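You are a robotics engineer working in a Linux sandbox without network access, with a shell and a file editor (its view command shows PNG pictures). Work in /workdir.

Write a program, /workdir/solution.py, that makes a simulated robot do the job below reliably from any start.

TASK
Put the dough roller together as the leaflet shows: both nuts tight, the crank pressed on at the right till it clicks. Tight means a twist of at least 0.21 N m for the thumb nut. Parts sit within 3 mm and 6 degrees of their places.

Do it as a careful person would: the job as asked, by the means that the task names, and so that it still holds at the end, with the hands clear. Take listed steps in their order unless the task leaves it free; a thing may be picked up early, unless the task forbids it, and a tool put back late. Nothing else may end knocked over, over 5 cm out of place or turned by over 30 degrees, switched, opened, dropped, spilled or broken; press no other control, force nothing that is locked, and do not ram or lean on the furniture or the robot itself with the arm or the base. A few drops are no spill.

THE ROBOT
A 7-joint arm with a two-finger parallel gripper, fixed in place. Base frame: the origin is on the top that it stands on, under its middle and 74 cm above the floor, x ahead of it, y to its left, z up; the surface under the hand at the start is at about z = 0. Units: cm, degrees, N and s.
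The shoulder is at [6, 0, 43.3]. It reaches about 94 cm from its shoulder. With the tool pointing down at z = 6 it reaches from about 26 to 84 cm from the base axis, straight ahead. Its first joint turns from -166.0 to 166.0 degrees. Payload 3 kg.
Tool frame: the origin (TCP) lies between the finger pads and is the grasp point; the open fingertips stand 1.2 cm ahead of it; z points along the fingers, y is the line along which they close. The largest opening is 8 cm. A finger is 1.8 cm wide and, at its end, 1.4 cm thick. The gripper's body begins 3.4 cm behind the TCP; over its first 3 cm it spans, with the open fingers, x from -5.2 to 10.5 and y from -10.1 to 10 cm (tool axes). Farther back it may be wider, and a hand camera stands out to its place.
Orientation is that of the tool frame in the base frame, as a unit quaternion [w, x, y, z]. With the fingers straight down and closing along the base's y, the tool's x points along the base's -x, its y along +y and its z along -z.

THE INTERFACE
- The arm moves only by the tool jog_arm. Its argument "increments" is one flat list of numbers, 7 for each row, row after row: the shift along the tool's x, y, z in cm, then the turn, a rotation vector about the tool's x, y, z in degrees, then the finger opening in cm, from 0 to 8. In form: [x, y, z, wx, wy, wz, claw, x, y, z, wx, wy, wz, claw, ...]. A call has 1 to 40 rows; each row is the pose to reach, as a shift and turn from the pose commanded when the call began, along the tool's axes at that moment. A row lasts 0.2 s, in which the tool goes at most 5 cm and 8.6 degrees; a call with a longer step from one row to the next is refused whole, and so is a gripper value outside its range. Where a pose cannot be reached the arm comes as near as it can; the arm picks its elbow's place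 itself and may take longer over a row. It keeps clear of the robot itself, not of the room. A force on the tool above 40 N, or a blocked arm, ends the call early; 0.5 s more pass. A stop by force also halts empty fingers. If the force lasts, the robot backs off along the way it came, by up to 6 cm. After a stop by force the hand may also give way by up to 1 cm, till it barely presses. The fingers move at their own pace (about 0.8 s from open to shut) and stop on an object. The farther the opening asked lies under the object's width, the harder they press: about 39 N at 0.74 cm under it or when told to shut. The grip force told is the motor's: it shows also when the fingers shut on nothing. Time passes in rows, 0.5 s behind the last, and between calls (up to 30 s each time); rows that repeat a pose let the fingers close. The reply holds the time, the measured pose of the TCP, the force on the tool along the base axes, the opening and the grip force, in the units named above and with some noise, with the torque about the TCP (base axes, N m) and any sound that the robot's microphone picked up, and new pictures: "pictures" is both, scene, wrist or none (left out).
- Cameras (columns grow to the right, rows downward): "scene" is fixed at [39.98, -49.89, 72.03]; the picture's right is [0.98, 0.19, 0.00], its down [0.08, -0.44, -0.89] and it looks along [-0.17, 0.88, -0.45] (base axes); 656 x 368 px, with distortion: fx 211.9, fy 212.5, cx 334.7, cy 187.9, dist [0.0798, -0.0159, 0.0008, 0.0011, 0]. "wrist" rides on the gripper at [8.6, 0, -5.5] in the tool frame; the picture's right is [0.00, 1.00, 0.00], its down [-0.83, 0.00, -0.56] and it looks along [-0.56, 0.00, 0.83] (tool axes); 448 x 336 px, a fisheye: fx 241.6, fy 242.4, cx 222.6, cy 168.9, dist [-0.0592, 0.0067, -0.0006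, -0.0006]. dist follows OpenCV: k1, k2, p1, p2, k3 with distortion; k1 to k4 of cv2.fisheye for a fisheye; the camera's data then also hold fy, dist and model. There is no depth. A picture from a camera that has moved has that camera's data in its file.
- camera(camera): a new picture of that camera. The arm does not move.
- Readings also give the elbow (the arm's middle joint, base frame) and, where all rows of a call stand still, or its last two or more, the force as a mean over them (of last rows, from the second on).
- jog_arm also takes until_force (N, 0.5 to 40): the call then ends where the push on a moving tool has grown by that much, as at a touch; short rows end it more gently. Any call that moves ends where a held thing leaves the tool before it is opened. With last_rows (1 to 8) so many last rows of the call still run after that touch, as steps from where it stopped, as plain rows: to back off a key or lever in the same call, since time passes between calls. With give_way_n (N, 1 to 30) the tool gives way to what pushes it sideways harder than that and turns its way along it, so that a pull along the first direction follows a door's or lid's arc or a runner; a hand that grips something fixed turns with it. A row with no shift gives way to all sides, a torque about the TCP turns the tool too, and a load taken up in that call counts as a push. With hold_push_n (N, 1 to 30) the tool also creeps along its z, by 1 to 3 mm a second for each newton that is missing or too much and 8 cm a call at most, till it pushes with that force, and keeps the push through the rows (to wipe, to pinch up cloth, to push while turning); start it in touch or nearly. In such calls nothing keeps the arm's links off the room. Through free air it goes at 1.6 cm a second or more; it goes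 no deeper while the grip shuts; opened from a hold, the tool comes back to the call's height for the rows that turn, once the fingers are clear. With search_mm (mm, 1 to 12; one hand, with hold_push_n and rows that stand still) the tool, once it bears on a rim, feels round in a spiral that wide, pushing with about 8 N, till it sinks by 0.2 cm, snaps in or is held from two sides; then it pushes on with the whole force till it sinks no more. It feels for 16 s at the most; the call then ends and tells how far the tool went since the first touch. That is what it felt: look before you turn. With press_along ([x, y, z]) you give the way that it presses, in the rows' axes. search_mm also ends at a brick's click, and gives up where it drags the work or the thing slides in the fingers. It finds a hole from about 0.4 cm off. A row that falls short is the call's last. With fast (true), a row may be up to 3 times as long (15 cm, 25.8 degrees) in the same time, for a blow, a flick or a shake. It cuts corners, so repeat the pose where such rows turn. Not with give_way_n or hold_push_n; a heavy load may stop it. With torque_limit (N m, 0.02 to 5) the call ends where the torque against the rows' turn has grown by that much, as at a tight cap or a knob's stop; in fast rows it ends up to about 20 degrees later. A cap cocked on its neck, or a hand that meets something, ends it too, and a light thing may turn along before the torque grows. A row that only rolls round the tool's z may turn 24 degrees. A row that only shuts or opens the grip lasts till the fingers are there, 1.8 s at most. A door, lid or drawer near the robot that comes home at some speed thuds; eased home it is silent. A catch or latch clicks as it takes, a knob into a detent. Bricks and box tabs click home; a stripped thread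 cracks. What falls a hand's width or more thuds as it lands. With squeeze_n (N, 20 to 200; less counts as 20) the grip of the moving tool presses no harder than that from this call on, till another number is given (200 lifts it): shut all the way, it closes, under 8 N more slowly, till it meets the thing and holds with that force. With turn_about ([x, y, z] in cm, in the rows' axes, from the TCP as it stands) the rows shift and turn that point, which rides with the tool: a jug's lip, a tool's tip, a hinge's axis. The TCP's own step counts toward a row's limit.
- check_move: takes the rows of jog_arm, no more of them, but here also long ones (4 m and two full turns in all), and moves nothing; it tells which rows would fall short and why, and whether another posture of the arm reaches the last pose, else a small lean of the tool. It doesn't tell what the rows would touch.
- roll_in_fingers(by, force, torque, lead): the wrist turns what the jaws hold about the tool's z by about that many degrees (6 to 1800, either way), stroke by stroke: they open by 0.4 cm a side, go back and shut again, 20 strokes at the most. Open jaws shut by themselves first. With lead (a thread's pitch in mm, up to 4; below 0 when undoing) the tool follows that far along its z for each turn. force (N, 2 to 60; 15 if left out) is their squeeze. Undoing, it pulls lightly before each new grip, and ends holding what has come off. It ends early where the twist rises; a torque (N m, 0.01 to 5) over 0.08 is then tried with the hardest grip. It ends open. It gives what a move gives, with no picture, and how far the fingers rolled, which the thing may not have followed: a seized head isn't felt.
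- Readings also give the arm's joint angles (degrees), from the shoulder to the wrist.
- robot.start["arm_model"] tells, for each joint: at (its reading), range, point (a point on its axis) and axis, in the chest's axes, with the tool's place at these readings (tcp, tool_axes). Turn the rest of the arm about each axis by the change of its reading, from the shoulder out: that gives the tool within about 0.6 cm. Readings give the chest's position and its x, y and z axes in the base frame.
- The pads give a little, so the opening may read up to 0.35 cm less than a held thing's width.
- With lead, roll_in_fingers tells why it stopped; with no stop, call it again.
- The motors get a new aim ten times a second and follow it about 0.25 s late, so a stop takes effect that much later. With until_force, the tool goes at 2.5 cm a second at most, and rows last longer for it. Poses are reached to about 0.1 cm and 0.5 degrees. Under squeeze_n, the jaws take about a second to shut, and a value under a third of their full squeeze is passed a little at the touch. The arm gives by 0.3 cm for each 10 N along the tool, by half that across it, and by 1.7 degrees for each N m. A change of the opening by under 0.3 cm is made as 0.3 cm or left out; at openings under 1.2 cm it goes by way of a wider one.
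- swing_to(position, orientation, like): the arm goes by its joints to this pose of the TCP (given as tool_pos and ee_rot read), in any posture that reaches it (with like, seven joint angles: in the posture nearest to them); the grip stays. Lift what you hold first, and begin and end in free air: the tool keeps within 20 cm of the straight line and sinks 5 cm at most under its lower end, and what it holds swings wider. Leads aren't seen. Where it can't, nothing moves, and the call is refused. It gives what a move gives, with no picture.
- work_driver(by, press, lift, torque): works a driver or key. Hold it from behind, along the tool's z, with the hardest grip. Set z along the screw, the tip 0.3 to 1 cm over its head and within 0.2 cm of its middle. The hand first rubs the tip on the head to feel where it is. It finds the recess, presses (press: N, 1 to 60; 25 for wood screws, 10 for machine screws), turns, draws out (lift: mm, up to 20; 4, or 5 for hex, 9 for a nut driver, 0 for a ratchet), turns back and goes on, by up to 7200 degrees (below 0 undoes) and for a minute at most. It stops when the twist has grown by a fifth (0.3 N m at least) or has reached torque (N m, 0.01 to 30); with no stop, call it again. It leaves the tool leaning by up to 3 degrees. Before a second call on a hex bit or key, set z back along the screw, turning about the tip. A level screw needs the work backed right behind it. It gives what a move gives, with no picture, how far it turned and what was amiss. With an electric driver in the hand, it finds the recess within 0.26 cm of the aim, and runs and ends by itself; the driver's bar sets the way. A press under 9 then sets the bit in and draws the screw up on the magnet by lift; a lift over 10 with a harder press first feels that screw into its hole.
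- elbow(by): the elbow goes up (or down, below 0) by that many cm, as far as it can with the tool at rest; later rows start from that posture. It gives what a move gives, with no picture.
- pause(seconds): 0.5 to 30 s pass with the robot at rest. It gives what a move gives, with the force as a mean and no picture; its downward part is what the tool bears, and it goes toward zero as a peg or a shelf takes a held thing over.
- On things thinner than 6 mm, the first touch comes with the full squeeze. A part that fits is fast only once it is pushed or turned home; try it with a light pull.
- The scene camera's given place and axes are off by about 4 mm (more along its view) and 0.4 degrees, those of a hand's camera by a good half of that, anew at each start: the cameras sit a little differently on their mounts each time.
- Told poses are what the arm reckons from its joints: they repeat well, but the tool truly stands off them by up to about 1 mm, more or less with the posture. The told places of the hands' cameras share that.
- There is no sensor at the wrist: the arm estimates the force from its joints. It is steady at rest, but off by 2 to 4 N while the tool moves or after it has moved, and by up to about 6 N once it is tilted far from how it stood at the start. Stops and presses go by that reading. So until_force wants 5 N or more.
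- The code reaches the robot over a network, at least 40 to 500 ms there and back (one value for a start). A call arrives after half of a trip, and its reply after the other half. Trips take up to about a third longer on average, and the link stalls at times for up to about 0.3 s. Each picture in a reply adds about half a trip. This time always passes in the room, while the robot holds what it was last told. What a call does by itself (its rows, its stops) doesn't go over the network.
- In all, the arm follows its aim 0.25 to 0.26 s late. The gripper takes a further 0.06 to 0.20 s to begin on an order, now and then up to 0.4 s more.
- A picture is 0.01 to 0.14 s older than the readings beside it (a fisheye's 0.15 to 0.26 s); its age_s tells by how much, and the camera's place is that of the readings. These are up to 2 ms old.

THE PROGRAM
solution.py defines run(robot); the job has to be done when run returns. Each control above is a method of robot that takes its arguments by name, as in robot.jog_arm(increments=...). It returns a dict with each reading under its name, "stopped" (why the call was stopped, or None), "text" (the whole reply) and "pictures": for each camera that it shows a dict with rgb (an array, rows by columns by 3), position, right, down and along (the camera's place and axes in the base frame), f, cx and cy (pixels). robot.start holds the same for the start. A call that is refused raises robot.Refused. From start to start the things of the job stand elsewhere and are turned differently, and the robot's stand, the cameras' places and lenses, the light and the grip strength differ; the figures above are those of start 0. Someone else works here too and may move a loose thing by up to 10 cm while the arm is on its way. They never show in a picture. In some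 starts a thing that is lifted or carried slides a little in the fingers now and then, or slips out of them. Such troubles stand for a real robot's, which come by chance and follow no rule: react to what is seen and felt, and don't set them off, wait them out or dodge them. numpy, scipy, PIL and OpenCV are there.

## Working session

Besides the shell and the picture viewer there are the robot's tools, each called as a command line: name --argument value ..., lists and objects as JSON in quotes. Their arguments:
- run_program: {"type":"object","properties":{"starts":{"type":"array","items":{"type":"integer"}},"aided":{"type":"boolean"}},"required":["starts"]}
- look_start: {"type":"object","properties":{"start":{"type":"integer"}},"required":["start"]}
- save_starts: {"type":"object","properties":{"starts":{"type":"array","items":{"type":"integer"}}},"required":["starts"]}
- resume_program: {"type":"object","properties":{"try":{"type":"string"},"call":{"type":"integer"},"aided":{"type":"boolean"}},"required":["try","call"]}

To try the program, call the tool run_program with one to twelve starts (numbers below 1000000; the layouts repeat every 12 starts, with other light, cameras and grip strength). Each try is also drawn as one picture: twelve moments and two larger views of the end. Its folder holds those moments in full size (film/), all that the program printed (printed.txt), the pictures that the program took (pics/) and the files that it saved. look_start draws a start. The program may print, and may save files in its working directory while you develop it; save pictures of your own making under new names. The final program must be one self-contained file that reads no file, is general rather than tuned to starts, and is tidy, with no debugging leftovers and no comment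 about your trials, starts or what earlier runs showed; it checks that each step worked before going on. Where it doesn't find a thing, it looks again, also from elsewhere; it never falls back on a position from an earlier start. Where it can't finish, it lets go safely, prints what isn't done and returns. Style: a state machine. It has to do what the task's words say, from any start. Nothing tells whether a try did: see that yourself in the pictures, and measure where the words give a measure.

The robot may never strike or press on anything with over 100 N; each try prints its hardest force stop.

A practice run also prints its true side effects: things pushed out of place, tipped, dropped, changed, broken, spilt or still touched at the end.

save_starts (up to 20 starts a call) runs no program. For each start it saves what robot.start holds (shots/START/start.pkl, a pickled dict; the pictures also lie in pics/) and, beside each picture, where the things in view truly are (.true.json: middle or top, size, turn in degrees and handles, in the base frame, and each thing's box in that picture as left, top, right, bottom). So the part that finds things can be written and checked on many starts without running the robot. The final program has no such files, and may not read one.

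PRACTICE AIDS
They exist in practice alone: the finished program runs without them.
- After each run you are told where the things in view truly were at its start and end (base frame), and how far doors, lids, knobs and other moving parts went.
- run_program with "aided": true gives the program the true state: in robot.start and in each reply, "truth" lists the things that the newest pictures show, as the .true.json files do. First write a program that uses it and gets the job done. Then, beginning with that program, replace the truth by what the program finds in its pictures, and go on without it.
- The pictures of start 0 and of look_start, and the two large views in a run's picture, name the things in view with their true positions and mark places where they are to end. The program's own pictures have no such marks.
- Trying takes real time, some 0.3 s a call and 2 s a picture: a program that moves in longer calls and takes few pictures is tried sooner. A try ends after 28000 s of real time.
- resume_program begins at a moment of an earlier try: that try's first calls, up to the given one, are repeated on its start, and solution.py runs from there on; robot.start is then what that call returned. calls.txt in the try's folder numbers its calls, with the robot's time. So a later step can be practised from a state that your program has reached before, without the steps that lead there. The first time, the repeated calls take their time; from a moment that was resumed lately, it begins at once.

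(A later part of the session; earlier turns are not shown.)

run_program --starts '[118,119,120,121,122,123,124,125,126,127,128,129]'

```text
start 118: the program ran to its end; ended at 1160 s after 394 calls; force stops 0; side effects: none; picture: runs/057_start118/film.png
truly, at the start (base frame, cm): roller base middle [40.9, -32.6, 6.5], turned -45.0 degrees; bearing block middle [22.4, -30.2, 1.9], turned -63.0 degrees; bearing block middle [18.1, -21.6, 1.9], turned -44.0 degrees; bearing block middle [50.8, -53.1, 1.9], turned -40.0 degrees; bearing block middle [54.7, -55.2, 1.9], turned -55.0 degrees; plain roller middle [23.5, -12.1, 2.3], turned 30.0 degrees; drive roller middle [31.1, -8.8, 2.3], turned -150.0 degrees; dough shelf middle [20.6, -40.3, 3.1], turned -36.0 degrees; top block middle [56.0, -37.1, 0.8], turned -42.0 degrees; dough shelf middle [34.5, -50.3, 3.1], turned -76.0 degrees; top block middle [51.1, -45.7, 0.8], turned -43.0 degrees; tie bar middle [69.2, -45.0, 0.4], turned -57.0 degrees; thumb nut middle [64.3, -51.2, 0.8], turned -40.0 degrees; thumb nut middle [59.3, -64.4, 0.8], turned -84.0 degrees; roller crank middle [47.1, -63.3, 1.1], turned 54.0 degrees; roller rest middle [27.0, -10.0, 0.8], turned -60.0 degrees
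truly, at the end (base frame, cm): roller base middle [40.9, -32.6, 6.5], turned -45.0 degrees; bearing block middle [35.2, -26.9, 3.2], turned 135.0 degrees; bearing block middle [46.6, -38.4, 3.2], turned -45.0 degrees; bearing block middle [35.2, -26.9, 6.9], turned 135.0 degrees; bearing block middle [46.7, -38.3, 6.9], turned 135.0 degrees; plain roller middle [41.0, -32.7, 4.4], turned 45.0 degrees; drive roller middle [41.7, -33.2, 8.1], turned -135.0 degrees; dough shelf middle [44.2, -29.3, 4.5], turned 135.0 degrees; top block middle [46.6, -38.3, 9.6], turned -45.0 degrees; dough shelf middle [37.6, -36.0, 4.5], turned -45.0 degrees; top block middle [35.2, -26.9, 9.6], turned -45.0 degrees; tie bar middle [42.3, -31.3, 10.8], turned 134.0 degrees; thumb nut middle [47.9, -37.0, 12.0], turned -169.0 degrees; thumb nut middle [36.5, -25.5, 12.0], turned 32.0 degrees; roller crank middle [49.8, -41.2, 5.3], turned 45.0 degrees; roller leaflet middle [61.6, -13.8, 13.3], turned -43.0 degrees
The dough roller is put together: both nuts are tight and the crank has clicked on.

start 119: the program ran to its end; ended at 1095 s after 394 calls; force stops 0; side effects: none; picture: runs/057_start119/film.png
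truly, at the start (base frame, cm): roller base middle [51.8, 2.2, 6.5], turned 9.0 degrees; bearing block middle [38.3, -3.7, 1.9], turned 4.0 degrees; bearing block middle [32.4, -7.4, 1.9], turned -28.0 degrees; bearing block middle [68.1, -0.1, 1.9], turned 13.0 degrees; bearing block middle [74.7, -0.4, 1.9], turned 32.0 degrees; plain roller middle [28.4, 7.3, 2.3], turned 93.0 degrees; drive roller middle [29.0, 15.6, 2.3], turned -87.0 degrees; dough shelf middle [43.7, -13.8, 3.1], turned -29.0 degrees; top block middle [70.8, 8.5, 0.8], turned -25.0 degrees; dough shelf middle [69.7, -11.5, 3.1], turned -5.0 degrees; top block middle [81.3, -1.0, 0.8], turned 33.0 degrees; tie bar middle [85.1, 17.7, 0.4], turned -15.0 degrees; thumb nut middle [82.4, 8.1, 0.8], turned 35.0 degrees; thumb nut middle [88.8, -2.0, 0.8], turned -25.0 degrees; roller crank middle [85.2, -11.5, 1.1], turned 97.0 degrees; roller leaflet middle [49.9, 32.2, 13.3], turned 2.0 degrees
truly, at the end (base frame, cm): roller base middle [51.8, 2.2, 6.5], turned 9.0 degrees; bearing block middle [43.8, 1.0, 6.9], turned 9.0 degrees; bearing block middle [59.9, 3.5, 6.9], turned 9.0 degrees; bearing block middle [43.8, 1.0, 3.2], turned 9.0 degrees; plain roller middle [51.9, 2.3, 4.4], turned 99.0 degrees; drive roller middle [52.8, 2.5, 8.1], turned -81.0 degrees; dough shelf middle [52.5, -2.4, 4.5], turned 9.0 degrees; top block middle [59.9, 3.4, 9.6], turned 9.0 degrees; dough shelf middle [51.1, 6.9, 4.5], turned 9.0 degrees; top block middle [43.8, 1.0, 9.6], turned 9.0 degrees; tie bar middle [51.6, 4.1, 10.8], turned -172.0 degrees; thumb nut middle [59.5, 5.3, 12.0], turned 144.0 degrees; thumb nut middle [43.5, 2.9, 12.0], turned 79.0 degrees; roller crank middle [64.0, 4.3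, 5.3], turned 99.0 degrees; roller leaflet middle [49.9, 32.2, 13.3], turned 2.0 degrees; roller rest middle [28.2, 11.5, 0.8], turned 3.0 degrees
The dough roller is put together: both nuts are tight and the crank has clicked on.

start 120: the program ran to its end; ended at 1318 s after 433 calls; force stops 0; side effects: none; picture: runs/057_start120/film.png
truly, at the start (base frame, cm): roller base middle [47.9, 14.9, 6.5], turned -3.0 degrees; bearing block middle [27.1, 5.9, 1.9], turned 10.0 degrees; bearing block middle [19.7, -0.2, 1.9], turned 22.0 degrees; bearing block middle [60.8, 7.8, 1.9], turned 12.0 degrees; bearing block middle [67.8, 9.7, 1.9], turned -18.0 degrees; plain roller middle [22.0, 17.3, 2.3], turned 72.0 degrees; drive roller middle [25.5, 24.8, 2.3], turned -108.0 degrees; dough shelf middle [40.0, -6.1, 3.1], turned 0.0 degrees; top block middle [62.3, 16.7, 0.8], turned -10.0 degrees; dough shelf middle [55.9, -2.5, 3.1], turned -13.0 degrees; top block middle [69.0, 17.3, 0.8], turned -22.0 degrees; tie bar middle [72.3, 25.9, 0.4], turned 18.0 degrees; thumb nut middle [83.2, 11.9, 0.8], turned -1.0 degrees; thumb nut middle [76.5, 12.7, 0.8], turned 16.0 degrees; roller crank middle [73.0, -4.5, 1.1], turned 115.0 degrees
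truly, at the end (base frame, cm): roller base middle [47.9, 15.0, 6.5], turned -3.0 degrees; bearing block middle [56.0, 14.6, 6.9], turned -3.0 degrees; bearing block middle [39.9, 15.4, 6.9], turned -3.0 degrees; bearing block middle [39.8, 15.4, 3.2], turned -3.0 degrees; bearing block middle [55.9, 14.6, 3.2], turned 177.0 degrees; plain roller middle [47.8, 14.9, 4.4], turned 87.0 degrees; drive roller middle [48.9, 15.0, 8.1], turned -93.0 degrees; dough shelf middle [48.2, 19.6, 4.5], turned -3.0 degrees; top block middle [39.8, 15.4, 9.6], turned -4.0 degrees; dough shelf middle [47.6, 10.3, 4.5], turned -3.0 degrees; top block middle [56.0, 14.6, 9.6], turned 177.0 degrees; tie bar middle [48.0, 16.9, 10.8], turned -3.0 degrees; thumb nut middle [39.9, 17.3, 12.0], turned 157.0 degrees; thumb nut middle [56.1, 16.5, 12.0], turned -131.0 degrees; roller crank middle [60.3, 14.6, 5.3], turned 87.0 degrees; roller leaflet middle [43.2, 43.5, 13.3], turned 4.0 degrees
Trouble in 'grasp': stopped in row 18: the force on the tool changed by as much as was asked; the commanded pose now lies on the row's line, as far along as the tool got
The dough roller is put together: both nuts are tight and the crank has clicked on.

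start 121: the program ran to its end; ended at 1221 s after 425 calls; force stops 0; side effects: none; picture: runs/057_start121/film.png
truly, at the start (base frame, cm): roller base middle [40.4, -38.3, 6.5], turned -49.0 degrees; bearing block middle [20.3, -31.1, 1.9], turned -24.0 degrees; bearing block middle [20.6, -22.6, 1.9], turned -79.0 degrees; bearing block middle [50.4, -51.6, 1.9], turned -34.0 degrees; bearing block middle [43.1, -63.7, 1.9], turned -52.0 degrees; plain roller middle [29.8, -18.7, 2.3], turned 50.0 degrees; drive roller middle [35.8, -13.0, 2.3], turned -130.0 degrees; dough shelf middle [24.7, -46.2, 3.1], turned -40.0 degrees; top block middle [60.6, -39.3, 0.8], turned -49.0 degrees; dough shelf middle [34.7, -57.3, 3.1], turned -47.0 degrees; top block middle [52.3, -60.3, 0.8], turned -54.0 degrees; tie bar middle [70.5, -51.2, 0.4], turned -43.0 degrees; thumb nut middle [59.4, -61.2, 0.8], turned -74.0 degrees; thumb nut middle [69.9, -43.3, 0.8], turned -41.0 degrees; roller crank middle [49.7, -70.2, 1.1], turned 29.0 degrees
truly, at the end (base frame, cm): roller base middle [40.4, -38.3, 6.5], turned -49.0 degrees; bearing block middle [35.1, -32.2, 3.2], turned -50.0 degrees; bearing block middle [45.7, -44.5, 6.9], turned -49.0 degrees; bearing block middle [45.7, -44.5, 3.2], turned -50.0 degrees; bearing block middle [35.2, -32.2, 6.9], turned 131.0 degrees; plain roller middle [40.5, -38.4, 4.4], turned 41.0 degrees; drive roller middle [41.1, -39.1, 8.1], turned -140.0 degrees; dough shelf middle [43.9, -35.3, 4.5], turned 131.0 degrees; top block middle [35.1, -32.3, 9.6], turned 131.0 degrees; dough shelf middle [36.9, -41.4, 4.5], turned -49.0 degrees; top block middle [45.7, -44.6, 9.6], turned -49.0 degrees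; tie bar middle [41.8, -37.2, 10.8], turned 131.0 degrees; thumb nut middle [36.6, -30.9, 12.0], turned -141.0 degrees; thumb nut middle [47.1, -43.3, 12.0], turned 159.0 degrees; roller crank middle [48.6, -47.6, 5.3], turned 41.0 degrees; roller rest middle [32.4, -15.6, 0.8], turned -40.0 degrees
Trouble in 'approach': the top block is not where it was
The dough roller is put together: both nuts are tight and the crank has clicked on.

start 122: the program ran to its end; ended at 1152 s after 406 calls; force stops 0; side effects: none; picture: runs/057_start122/film.png
truly, at the start (base frame, cm): roller base middle [41.3, -34.6, 6.5], turned -65.0 degrees; bearing block middle [27.8, -27.4, 1.9], turned -32.0 degrees; bearing block middle [19.9, -21.4, 1.9], turned -74.0 degrees; bearing block middle [48.1, -53.5, 1.9], turned -17.0 degrees; bearing block middle [55.4, -57.8, 1.9], turned -48.0 degrees; plain roller middle [24.7, -11.1, 2.3], turned 31.0 degrees; drive roller middle [32.3, -7.7, 2.3], turned -149.0 degrees; dough shelf middle [18.8, -41.7, 3.1], turned -50.0 degrees; top block middle [59.4, -41.2, 0.8], turned -76.0 degrees; dough shelf middle [38.2, -55.8, 3.1], turned -59.0 degrees; top block middle [56.2, -48.6, 0.8], turned -60.0 degrees; tie bar middle [71.4, -49.9, 0.4], turned -49.0 degrees; thumb nut middle [62.8, -61.3, 0.8], turned -37.0 degrees; thumb nut middle [63.7, -53.8, 0.8], turned -71.0 degrees; roller crank middle [46.3, -66.6, 1.1], turned 45.0 degrees
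truly, at the end (base frame, cm): roller base middle [41.3, -34.6, 6.5], turned -65.0 degrees; bearing block middle [38.0, -27.2, 3.2], turned -65.0 degrees; bearing block middle [38.0, -27.3, 6.9], turned 114.0 degrees; plain roller middle [41.3, -34.6, 4.4], turned 24.0 degrees; drive roller middle [41.7, -35.5, 8.1], turned -155.0 degrees; dough shelf middle [45.6, -32.7, 4.5], turned -66.0 degrees; top block middle [38.0, -27.3, 9.6], turned -66.0 degrees; dough shelf middle [37.0, -36.6, 4.5], turned -65.0 degrees; top block middle [44.7, -42.0, 9.6], turned -65.0 degrees; tie bar middle [43.1, -33.9, 10.8], turned 115.0 degrees; thumb nut middle [39.7, -26.5, 12.0], turned -38.0 degrees; thumb nut middle [46.4, -41.2, 12.0], turned 178.0 degrees; roller crank middle [46.4, -45.9, 5.3], turned -156.0 degrees; roller rest middle [28.2, -9.0, 0.8], turned -59.0 degrees; roller leaflet middle [66.3, -25.2, 13.3], turned -47.0 degrees
The dough roller is put together: both nuts are tight and the crank has clicked on.

start 123: the program ran to its end; ended at 1338 s after 441 calls; force stops 0; side effects: none; picture: runs/057_start123/film.png
truly, at the start (base frame, cm): roller base middle [40.9, -34.1, 6.5], turned -22.0 degrees; bearing block middle [23.7, -28.2, 1.9], turned -35.0 degrees; bearing block middle [16.0, -27.5, 1.9], turned -16.0 degrees; bearing block middle [48.8, -49.5, 1.9], turned -31.0 degrees; bearing block middle [49.4, -56.2, 1.9], turned -40.0 degrees; plain roller middle [21.5, -13.0, 2.3], turned 38.0 degrees; drive roller middle [28.5, -8.8, 2.3], turned -142.0 degrees; dough shelf middle [20.8, -43.2, 3.1], turned -49.0 degrees; top block middle [58.4, -40.2, 0.8], turned -65.0 degrees; dough shelf middle [37.5, -57.9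, 3.1], turned -34.0 degrees; top block middle [56.8, -50.6, 0.8], turned -42.0 degrees; tie bar middle [73.9, -46.3, 0.4], turned -44.0 degrees; thumb nut middle [65.4, -51.6, 0.8], turned -60.0 degrees; thumb nut middle [62.6, -60.7, 0.8], turned -79.0 degrees; roller crank middle [54.2, -65.9, 1.1], turned 52.0 degrees; roller leaflet middle [60.5, -13.0, 13.3], turned -49.0 degrees
truly, at the end (base frame, cm): roller base middle [40.9, -34.1, 6.5], turned -22.0 degrees; bearing block middle [48.4, -37.2, 6.9], turned -22.0 degrees; bearing block middle [33.4, -31.1, 6.9], turned -22.0 degrees; bearing block middle [33.3, -31.0, 3.2], turned -22.0 degrees; plain roller middle [41.0, -34.1, 4.4], turned 68.0 degrees; drive roller middle [41.8, -34.5, 8.1], turned -112.0 degrees; dough shelf middle [39.1, -38.5, 4.5], turned 158.0 degrees; top block middle [48.4, -37.2, 9.6], turned -22.0 degrees; dough shelf middle [42.7, -29.8, 4.5], turned 158.0 degrees; top block middle [33.4, -31.1, 9.6], turned -22.0 degrees; tie bar middle [41.6, -32.4, 10.8], turned 158.0 degrees; thumb nut middle [49.1, -35.4, 12.0], turned 138.0 degrees; thumb nut middle [34.1, -29.3, 12.0], turned 29.0 degrees; roller crank middle [52.3, -38.7, 5.3], turned -114.0 degrees; roller leaflet middle [60.5, -13.0, 13.3], turned -49.0 degrees; roller rest middle [24.7, -10.5, 0.8], turned -52.0 degrees
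Trouble in 'approach': the crank is not where it was
The dough roller is put together: both nuts are tight and the crank has clicked on.

start 124: the program ran to its end; ended at 1178 s after 421 calls; force stops 0; side effects: none; picture: runs/057_start124/film.png
truly, at the start (base frame, cm): roller base middle [42.6, -35.9, 6.5], turned -60.0 degrees; bearing block middle [30.3, -27.2, 1.9], turned -63.0 degrees; bearing block middle [17.1, -32.1, 1.9], turned -33.0 degrees; bearing block middle [44.3, -57.5, 1.9], turned -26.0 degrees; bearing block middle [49.0, -50.5, 1.9], turned -62.0 degrees; plain roller middle [26.2, -11.0, 2.3], turned 52.0 degrees; drive roller middle [32.0, -5.1, 2.3], turned -128.0 degrees; dough shelf middle [22.9, -44.5, 3.1], turned -45.0 degrees; top block middle [59.4, -45.4, 0.8], turned -74.0 degrees; dough shelf middle [34.8, -53.2, 3.1], turned -47.0 degrees; top block middle [61.9, -56.4, 0.8], turned -49.0 degrees; tie bar middle [63.6, -35.4, 0.4], turned -43.0 degrees; thumb nut middle [57.3, -64.6, 0.8], turned -39.0 degrees; thumb nut middle [66.9, -47.8, 0.8], turned -41.0 degrees; roller crank middle [48.3, -67.4, 1.1], turned 48.0 degrees; roller rest middle [28.8, -7.7, 0.8], turned -38.0 degrees
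truly, at the end (base frame, cm): roller base middle [42.6, -35.9, 6.5], turned -60.0 degrees; bearing block middle [46.7, -42.9, 3.2], turned -60.0 degrees; bearing block middle [38.6, -28.9, 3.2], turned 120.0 degrees; bearing block middle [46.7, -42.9, 6.9], turned 120.0 degrees; bearing block middle [38.6, -28.9, 6.9], turned -60.0 degrees; plain roller middle [42.6, -35.9, 4.4], turned 30.0 degrees; drive roller middle [43.2, -36.7, 8.1], turned -150.0 degrees; dough shelf middle [38.5, -38.3, 4.5], turned -60.0 degrees; top block middle [46.7, -43.0, 9.6], turned -60.0 degrees; dough shelf middle [46.7, -33.6, 4.5], turned 120.0 degrees; top block middle [38.6, -28.9, 9.6], turned -60.0 degrees; tie bar middle [44.3, -35.0, 10.8], turned -60.0 degrees; thumb nut middle [40.2, -27.9, 12.0], turned 62.0 degrees; thumb nut middle [48.3, -42.0, 12.0], turned 30.0 degrees; roller crank middle [49.0, -46.4, 5.3], turned 30.0 degrees; roller leaflet middle [61.4, -10.0, 13.3], turned -43.0 degrees
Trouble in 'grasp': the fingers did not shut on the dough shelf as they should
The dough roller is put together: both nuts are tight and the crank has clicked on.

start 125: the program ran to its end; ended at 1189 s after 405 calls; force stops 0; side effects: none; picture: runs/057_start125/film.png
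truly, at the start (base frame, cm): roller base middle [52.8, 3.6, 6.5], turned 28.0 degrees; bearing block middle [36.2, -4.3, 1.9], turned -22.0 degrees; bearing block middle [29.8, -6.9, 1.9], turned 28.0 degrees; bearing block middle [70.9, -1.9, 1.9], turned -14.0 degrees; bearing block middle [77.9, -0.2, 1.9], turned 14.0 degrees; plain roller middle [24.1, 6.2, 2.3], turned 80.0 degrees; drive roller middle [26.5, 14.1, 2.3], turned -100.0 degrees; dough shelf middle [42.3, -14.1, 3.1], turned -6.0 degrees; top block middle [73.3, 6.9, 0.8], turned 8.0 degrees; dough shelf middle [65.6, -16.1, 3.1], turned 2.0 degrees; top block middle [78.4, 7.7, 0.8], turned 13.0 degrees; tie bar middle [77.5, 13.9, 0.4], turned 3.0 degrees; thumb nut middle [90.1, 0.8, 0.8], turned -6.0 degrees; thumb nut middle [84.3, -4.9, 0.8], turned 3.0 degrees; roller crank middle [85.4, -13.4, 1.1], turned 102.0 degrees
truly, at the end (base frame, cm): roller base middle [52.8, 3.6, 6.5], turned 28.0 degrees; bearing block middle [60.0, 7.5, 6.9], turned -152.0 degrees; bearing block middle [45.7, -0.2, 6.9], turned 28.0 degrees; bearing block middle [45.7, -0.2, 3.2], turned 29.0 degrees; plain roller middle [52.9, 3.8, 4.4], turned 119.0 degrees; drive roller middle [53.6, 4.1, 8.1], turned -61.0 degrees; dough shelf middle [50.6, 7.8, 4.5], turned -152.0 degrees; top block middle [60.0, 7.5, 9.6], turned -152.0 degrees; dough shelf middle [55.1, -0.5, 4.5], turned 28.0 degrees; top block middle [45.7, -0.2, 9.6], turned 28.0 degrees; tie bar middle [51.9, 5.3, 10.8], turned -152.0 degrees; thumb nut middle [44.8, 1.5, 12.0], turned 33.0 degrees; thumb nut middle [59.0, 9.2, 12.0], turned -167.0 degrees; roller crank middle [63.7, 9.5, 5.3], turned -62.0 degrees; roller leaflet middle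 [59.8, 33.9, 13.3], turned 7.0 degrees; roller rest middle [24.8, 10.3, 0.8], turned -10.0 degrees
The dough roller is put together: both nuts are tight and the crank has clicked on.

start 126: the program ran to its end; ended at 1081 s after 382 calls; force stops 0; side effects: none; picture: runs/057_start126/film.png
truly, at the start (base frame, cm): roller base middle [41.7, -32.7, 6.5], turned -44.0 degrees; bearing block middle [24.9, -26.9, 1.9], turned -42.0 degrees; bearing block middle [16.6, -20.4, 1.9], turned -48.0 degrees; bearing block middle [43.5, -50.0, 1.9], turned -37.0 degrees; bearing block middle [52.6, -53.3, 1.9], turned -65.0 degrees; plain roller middle [25.3, -11.2, 2.3], turned 33.0 degrees; drive roller middle [32.7, -7.6, 2.3], turned -147.0 degrees; dough shelf middle [20.2, -37.2, 3.1], turned -27.0 degrees; top block middle [49.3, -44.8, 0.8], turned -63.0 degrees; dough shelf middle [31.0, -48.7, 3.1], turned -50.0 degrees; top block middle [59.0, -53.7, 0.8], turned -56.0 degrees; tie bar middle [65.2, -46.0, 0.4], turned -45.0 degrees; thumb nut middle [51.8, -66.5, 0.8], turned -42.0 degrees; thumb nut middle [54.9, -62.2, 0.8], turned -32.0 degrees; roller crank middle [43.7, -60.2, 1.1], turned 84.0 degrees; roller leaflet middle [69.3, -22.9, 13.3], turned -33.0 degrees
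truly, at the end (base frame, cm): roller base middle [41.7, -32.6, 6.5], turned -44.0 degrees; bearing block middle [35.8, -27.0, 6.9], turned -44.0 degrees; bearing block middle [47.6, -38.3, 3.2], turned -44.0 degrees; bearing block middle [47.5, -38.3, 6.9], turned -44.0 degrees; bearing block middle [35.9, -26.9, 3.2], turned -44.0 degrees; plain roller middle [41.8, -32.6, 4.4], turned 46.0 degrees; drive roller middle [42.4, -33.3, 8.1], turned -134.0 degrees; dough shelf middle [45.0, -29.2, 4.5], turned 136.0 degrees; top block middle [35.8, -27.0, 9.6], turned -44.0 degrees; dough shelf middle [38.5, -36.0, 4.5], turned 136.0 degrees; top block middle [47.5, -38.3, 9.6], turned -45.0 degrees; tie bar middle [43.0, -31.3, 10.8], turned 136.0 degrees; thumb nut middle [37.2, -25.6, 12.0], turned 0.0 degrees; thumb nut middle [48.8, -36.9, 12.0], turned -97.0 degrees; roller crank middle [50.7, -41.0, 5.4], turned 46.0 degrees; roller rest middle [28.8, -9.0, 0.8], turned -57.0 degrees
The dough roller is put together: both nuts are tight and the crank has clicked on.

start 127: the program ran to its end; ended at 1111 s after 380 calls; force stops 0; side effects: none; picture: runs/057_start127/film.png
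truly, at the start (base frame, cm): roller base middle [41.2, -33.9, 6.5], turned -44.0 degrees; bearing block middle [25.8, -27.8, 1.9], turned -26.0 degrees; bearing block middle [21.4, -22.5, 1.9], turned -24.0 degrees; bearing block middle [48.5, -55.5, 1.9], turned -22.0 degrees; bearing block middle [50.3, -45.4, 1.9], turned -53.0 degrees; plain roller middle [24.2, -12.4, 2.3], turned 61.0 degrees; drive roller middle [29.0, -5.7, 2.3], turned -119.0 degrees; dough shelf middle [19.6, -37.1, 3.1], turned -51.0 degrees; top block middle [53.7, -48.5, 0.8], turned -49.0 degrees; dough shelf middle [35.8, -48.6, 3.1], turned -34.0 degrees; top block middle [56.1, -39.2, 0.8], turned -55.0 degrees; tie bar middle [69.0, -46.5, 0.4], turned -48.0 degrees; thumb nut middle [57.8, -60.9, 0.8], turned -24.0 degrees; thumb nut middle [58.8, -54.0, 0.8], turned -18.0 degrees; roller crank middle [49.6, -64.7, 1.1], turned 44.0 degrees; roller rest middle [26.2, -8.8, 0.8], turned -29.0 degrees
truly, at the end (base frame, cm): roller base middle [41.2, -33.9, 6.5], turned -44.0 degrees; bearing block middle [47.1, -39.6, 3.2], turned -44.0 degrees; bearing block middle [35.5, -28.3, 3.2], turned -44.0 degrees; bearing block middle [47.1, -39.6, 6.9], turned 136.0 degrees; bearing block middle [35.5, -28.3, 6.9], turned -44.0 degrees; plain roller middle [41.4, -34.0, 4.4], turned 46.0 degrees; drive roller middle [42.0, -34.6, 8.1], turned -134.0 degrees; dough shelf middle [44.5, -30.6, 4.5], turned 136.0 degrees; top block middle [47.1, -39.6, 9.6], turned -44.0 degrees; dough shelf middle [38.0, -37.3, 4.5], turned -44.0 degrees; top block middle [35.4, -28.3, 9.6], turned -44.0 degrees; tie bar middle [42.6, -32.6, 10.8], turned 136.0 degrees; thumb nut middle [36.7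, -26.9, 12.0], turned -162.0 degrees; thumb nut middle [48.4, -38.2, 12.0], turned 9.0 degrees; roller crank middle [50.2, -42.4, 5.3], turned 46.0 degrees; roller leaflet middle [65.0, -19.5, 13.3], turned -36.0 degrees
The dough roller is put together: both nuts are tight and the crank has clicked on.

start 128: the program ran to its end; ended at 1219 s after 400 calls; force stops 0; side effects: none; picture: runs/057_start128/film.png
truly, at the start (base frame, cm): roller base middle [40.9, -36.3, 6.5], turned -41.0 degrees; bearing block middle [29.3, -24.7, 1.9], turned -16.0 degrees; bearing block middle [16.3, -26.7, 1.9], turned -57.0 degrees; bearing block middle [49.2, -53.2, 1.9], turned -42.0 degrees; bearing block middle [45.1, -64.1, 1.9], turned -47.0 degrees; plain roller middle [22.5, -10.9, 2.3], turned 18.0 degrees; drive roller middle [30.6, -9.3, 2.3], turned -162.0 degrees; dough shelf middle [19.9, -42.8, 3.1], turned -44.0 degrees; top block middle [56.9, -31.6, 0.8], turned -31.0 degrees; dough shelf middle [37.7, -55.0, 3.1], turned -26.0 degrees; top block middle [56.7, -40.9, 0.8], turned -74.0 degrees; tie bar middle [72.7, -44.2, 0.4], turned -42.0 degrees; thumb nut middle [62.3, -62.3, 0.8], turned -36.0 degrees; thumb nut middle [56.8, -53.1, 0.8], turned -7.0 degrees; roller crank middle [49.2, -70.3, 1.1], turned 42.0 degrees; roller leaflet middle [61.0, -11.0, 13.3], turned -48.0 degrees
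truly, at the end (base frame, cm): roller base middle [40.9, -36.3, 6.5], turned -41.0 degrees; bearing block middle [47.1, -41.6, 6.9], turned -41.0 degrees; bearing block middle [47.1, -41.6, 3.2], turned -41.0 degrees; bearing block middle [34.7, -31.0, 6.9], turned -40.0 degrees; bearing block middle [34.7, -31.1, 3.2], turned -41.0 degrees; plain roller middle [40.9, -36.4, 4.4], turned 49.0 degrees; drive roller middle [41.7, -36.9, 8.1], turned -130.0 degrees; dough shelf middle [44.0, -32.8, 4.5], turned 139.0 degrees; top block middle [47.0, -41.6, 9.6], turned 140.0 degrees; dough shelf middle [37.8, -39.9, 4.5], turned 140.0 degrees; top block middle [34.8, -31.0, 9.6], turned 139.0 degrees; tie bar middle [42.2, -34.9, 10.8], turned 139.0 degrees; thumb nut middle [36.0, -29.6, 12.0], turned -4.0 degrees; thumb nut middle [48.3, -40.1, 12.0], turned -63.0 degrees; roller crank middle [50.4, -44.1, 5.3], turned 50.0 degrees; roller leaflet middle [61.0, -11.0, 13.3], turned -48.0 degrees
The dough roller is put together: both nuts are tight and the crank has clicked on.

start 129: the program ran to its end; ended at 1227 s after 433 calls; force stops 0; side effects: none; picture: runs/057_start129/film.png
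truly, at the start (base frame, cm): roller base middle [29.1, 40.9, 6.5], turned 72.0 degrees; bearing block middle [21.2, 25.8, 1.9], turned 70.0 degrees; bearing block middle [24.0, 16.4, 1.9], turned 51.0 degrees; bearing block middle [44.6, 49.3, 1.9], turned 44.0 degrees; bearing block middle [49.8, 54.8, 1.9], turned 64.0 degrees; plain roller middle [8.5, 28.0, 2.3], turned 144.0 degrees; drive roller middle [2.4, 33.6, 2.3], turned -36.0 degrees; dough shelf middle [34.4, 20.6, 3.1], turned 48.0 degrees; top block middle [38.8, 58.8, 0.8], turned 67.0 degrees; dough shelf middle [53.0, 40.8, 3.1], turned 61.0 degrees; top block middle [45.7, 62.6, 0.8], turned 39.0 degrees; tie bar middle [44.3, 71.9, 0.4], turned 51.0 degrees; thumb nut middle [59.4, 64.2, 0.8], turned 31.0 degrees; thumb nut middle [53.1, 59.3, 0.8], turned 49.0 degrees; roller crank middle [63.4, 50.1, 1.1], turned 113.0 degrees; roller leaflet middle [7.5, 60.8, 13.3], turned 46.0 degrees
truly, at the end (base frame, cm): roller base middle [29.1, 40.9, 6.5], turned 72.0 degrees; bearing block middle [26.6, 33.2, 6.9], turned 72.0 degrees; bearing block middle [31.7, 48.6, 6.9], turned 72.0 degrees; bearing block middle [26.6, 33.2, 3.2], turned -108.0 degrees; bearing block middle [31.7, 48.6, 3.2], turned 72.0 degrees; plain roller middle [29.1, 41.0, 4.4], turned -18.0 degrees; drive roller middle [29.4, 41.8, 8.1], turned -18.0 degrees; dough shelf middle [33.5, 39.5, 4.5], turned 72.0 degrees; top block middle [31.7, 48.6, 9.6], turned -108.0 degrees; dough shelf middle [24.6, 42.4, 4.5], turned 71.0 degrees; top block middle [26.6, 33.2, 9.6], turned 72.0 degrees; tie bar middle [27.3, 41.5, 10.8], turned -108.0 degrees; thumb nut middle [24.8, 33.8, 12.0], turned 76.0 degrees; thumb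 nut middle [29.8, 49.2, 12.0], turned 39.0 degrees; roller crank middle [32.8, 52.6, 5.3], turned 162.0 degrees; roller leaflet middle [7.5, 60.8, 13.3], turned 46.0 degrees
Trouble in 'carry': stopped in row 2: the held thing left the tool; the commanded pose is now the measured one
The dough roller is put together: both nuts are tight and the crank has clicked on.
```

View /workdir/runs/057_start122/film.png

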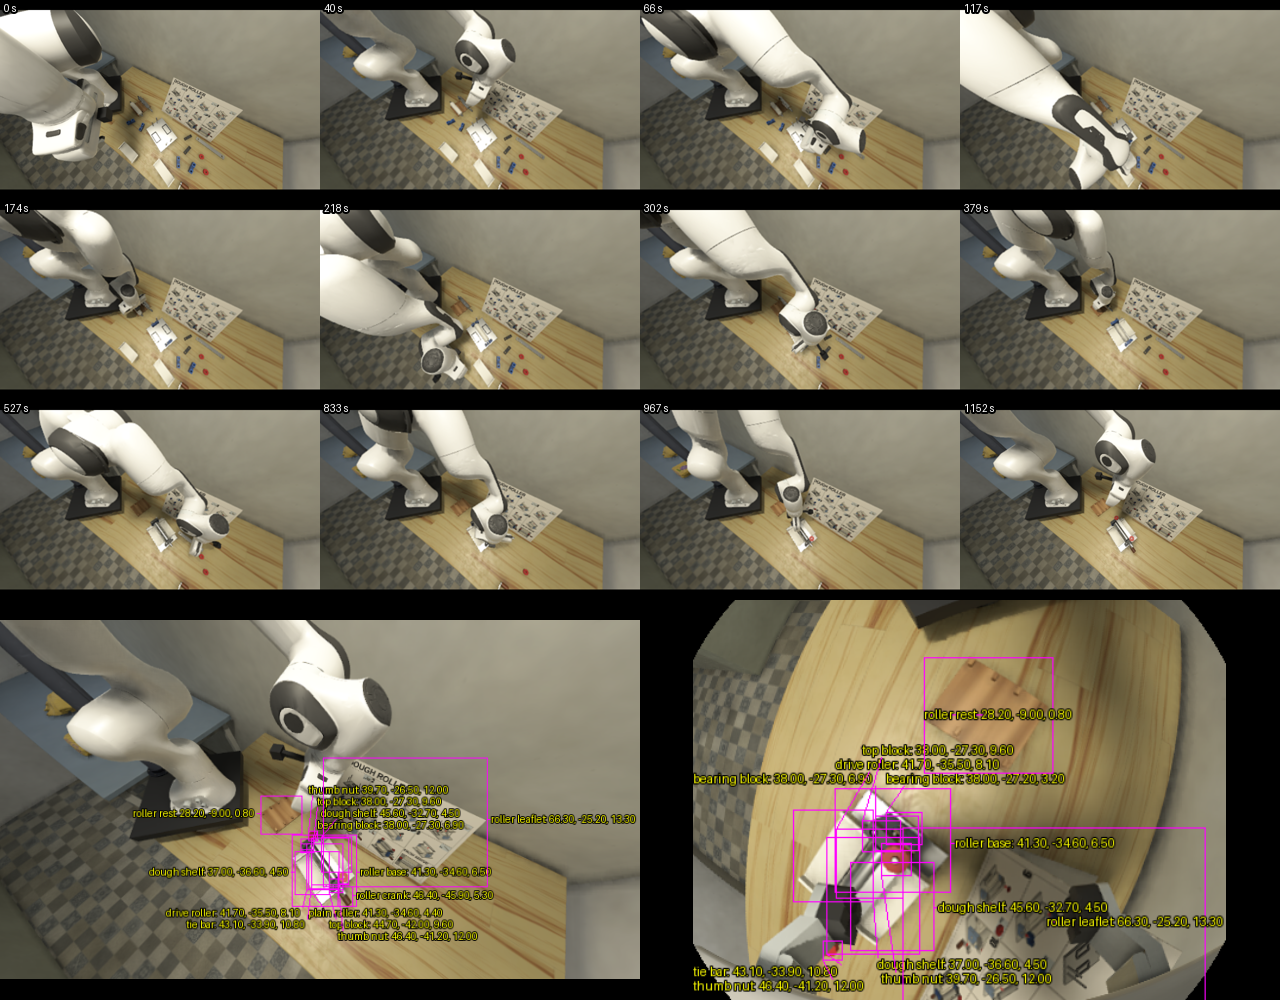

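View /workdir/runs/057_start129/film.png

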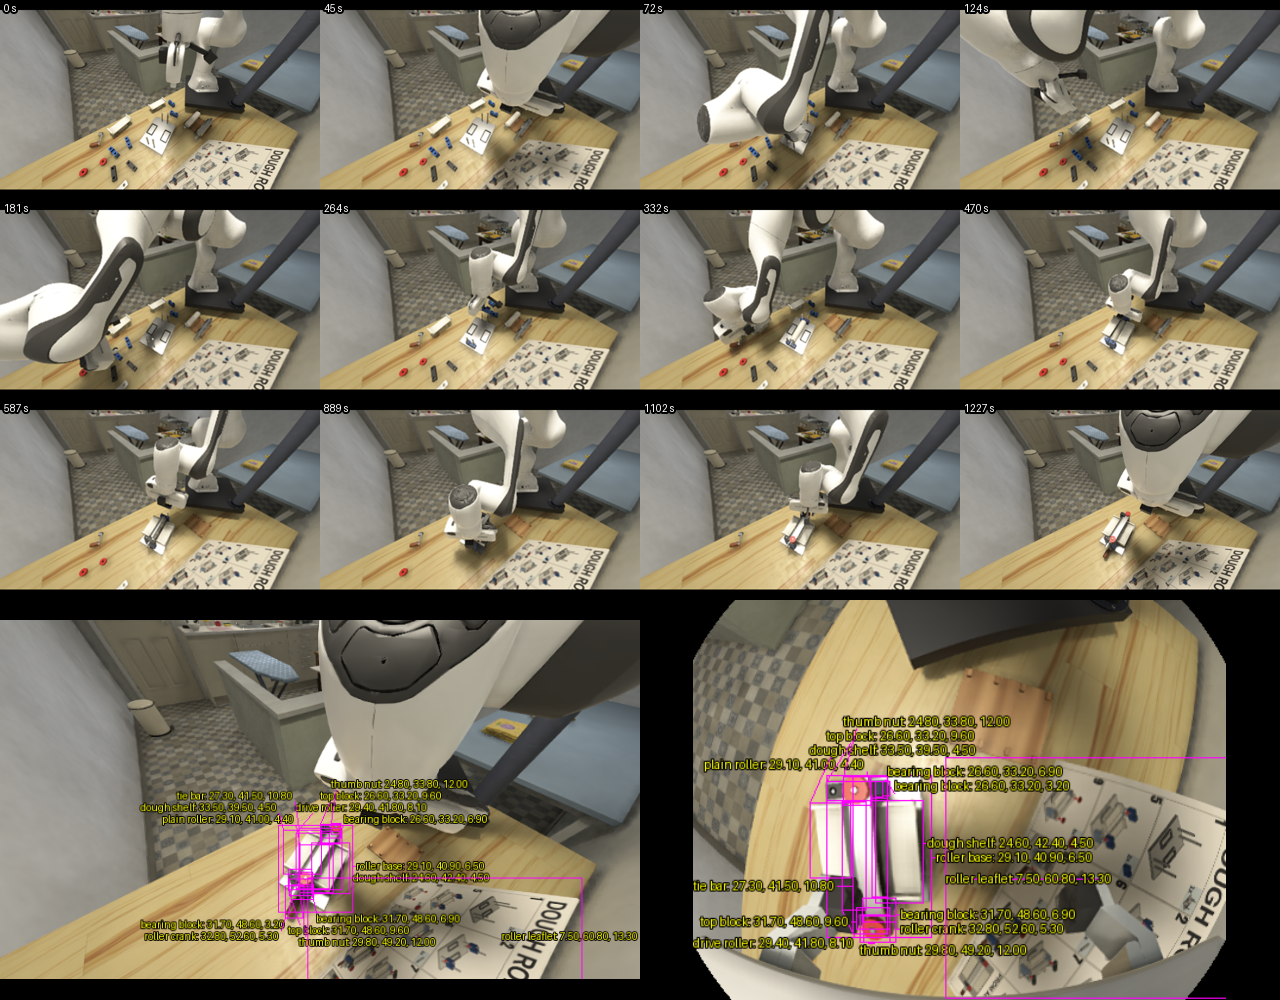

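```bash
cd /workdir && ls runs/057_start129 runs/057_start129/film | head -40; cat runs/057_start129/printed.txt; tail -60 runs/057_start129/calls.txt | cut -c1-220; cmp solution.py solution_057.py
```

```text
runs/057_start129:
calls.txt
film
film.png
pics
printed.txt
solution.py

runs/057_start129/film:
00_0s.png
01_45s.png
02_72s.png
03_124s.png
04_181s.png
05_264s.png
06_332s.png
07_470s.png
08_587s.png
09_889s.png
10_1102s.png
11_1227s.png
Trouble in 'carry': stopped in row 2: the held thing left the tool; the commanded pose is now the measured one
The dough roller is put together: both nuts are tight and the crank has clicked on.
374 1134.3 s jog_arm
375 1135.7 s jog_arm
376 1136.5 s jog_arm
377 1137.4 s jog_arm
378 1138.2 s jog_arm
379 1139.0 s jog_arm
380 1140.5 s jog_arm
381 1141.3 s jog_arm
382 1142.1 s jog_arm
383 1143.0 s jog_arm
384 1143.8 s jog_arm
385 1144.6 s jog_arm
386 1145.5 s jog_arm
387 1146.3 s jog_arm
388 1147.5 s jog_arm
389 1149.1 s jog_arm
390 1151.2 s jog_arm
391 1154.5 s swing_to
392 1155.7 s jog_arm
393 1159.5 s jog_arm
394 1160.3 s jog_arm
395 1164.9 s jog_arm
396 1166.3 s jog_arm
397 1170.1 s jog_arm
398 1171.0 s jog_arm
399 1172.7 s jog_arm
400 1174.3 s swing_to
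401 1176.8 s jog_arm
402 1177.6 s jog_arm
403 1180.0 s jog_arm
404 1181.6 s swing_to
405 1184.1 s jog_arm
406 1184.9 s jog_arm
407 1187.3 s jog_arm
408 1188.4 s swing_to
409 1190.8 s jog_arm
410 1191.7 s jog_arm
411 1194.1 s jog_arm
412 1195.2 s swing_to
413 1197.7 s jog_arm
414 1198.5 s jog_arm
415 1200.5 s jog_arm
416 1205.6 s jog_arm
417 1206.8 s jog_arm
418 1207.9 s jog_arm
419 1209.1 s jog_arm
420 1209.9 s jog_arm
421 1212.5 s jog_arm
422 1214.4 s swing_to
423 1216.0 s jog_arm
424 1216.9 s jog_arm
425 1217.8 s jog_arm
426 1219.4 s swing_to
427 1220.2 s jog_arm
428 1221.2 s jog_arm
429 1222.8 s swing_to
430 1223.7 s jog_arm
431 1224.6 s jog_arm
432 1226.2 s swing_to
433 1227.0 s jog_arm
```

```bash
cd /workdir && grep -nEi "open\(|pickle|truth|debug|trial|start [0-9]|run [0-9]|TODO|XXX|note\(|log\(|imwrite|\.save\(|import " solution.py; sed -n 1,30p solution.py; grep -n "^class \|^def " solution.py | wc -l; grep -n "^class Job" solution.py
```

```text
6:import copy
7:import functools
8:import itertools
10:import cv2
11:import numpy as np
12:from scipy import ndimage
13:from scipy.spatial.transform import Rotation
249:TONE = np.log(PALETTE + 30) @ OPPONENT.T
637:    trials = grid(*[steps(-span, span, pitch) for span, pitch in spans.values()])
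638:    score = np.zeros(len(trials))
647:                moved = edges.motion(pivot)[:, index] @ trials.T
651:    step[index] = trials[score.argmax()]
760:    return np.log(view.smooth + 12) @ OPPONENT.T
940:            trial = (Rotation.from_rotvec(rng.normal(0, spread / shape.radius, middles.shape)) * turns,
942:            new = score(*trial)
945:                turns[better], middles[better], scores[better] = trial[0][better], trial[1][better], new[better]
"""Puts the dough roller together as its leaflet shows.

The parts are found and measured by fitting their shapes to pictures of the wrist camera. Poses are 4 x 4 matrices
in the base frame; lengths are in cm and angles in degrees. The state machine that does the job is the class Job."""

import copy
import functools
import itertools

import cv2
import numpy as np
from scipy import ndimage
from scipy.spatial.transform import Rotation

# ---------------------------------------------------------------- geometry

X, Y, Z = np.eye(3)


def unit(v):
    v = np.asarray(v, float)
    return v / (np.linalg.norm(v, axis=-1, keepdims=True) + 1e-12)


def shift(x=0.0, y=0.0, z=0.0):
    T = np.eye(4)
    T[:3, 3] = x, y, z
    return T


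75
1664:class Job:
```

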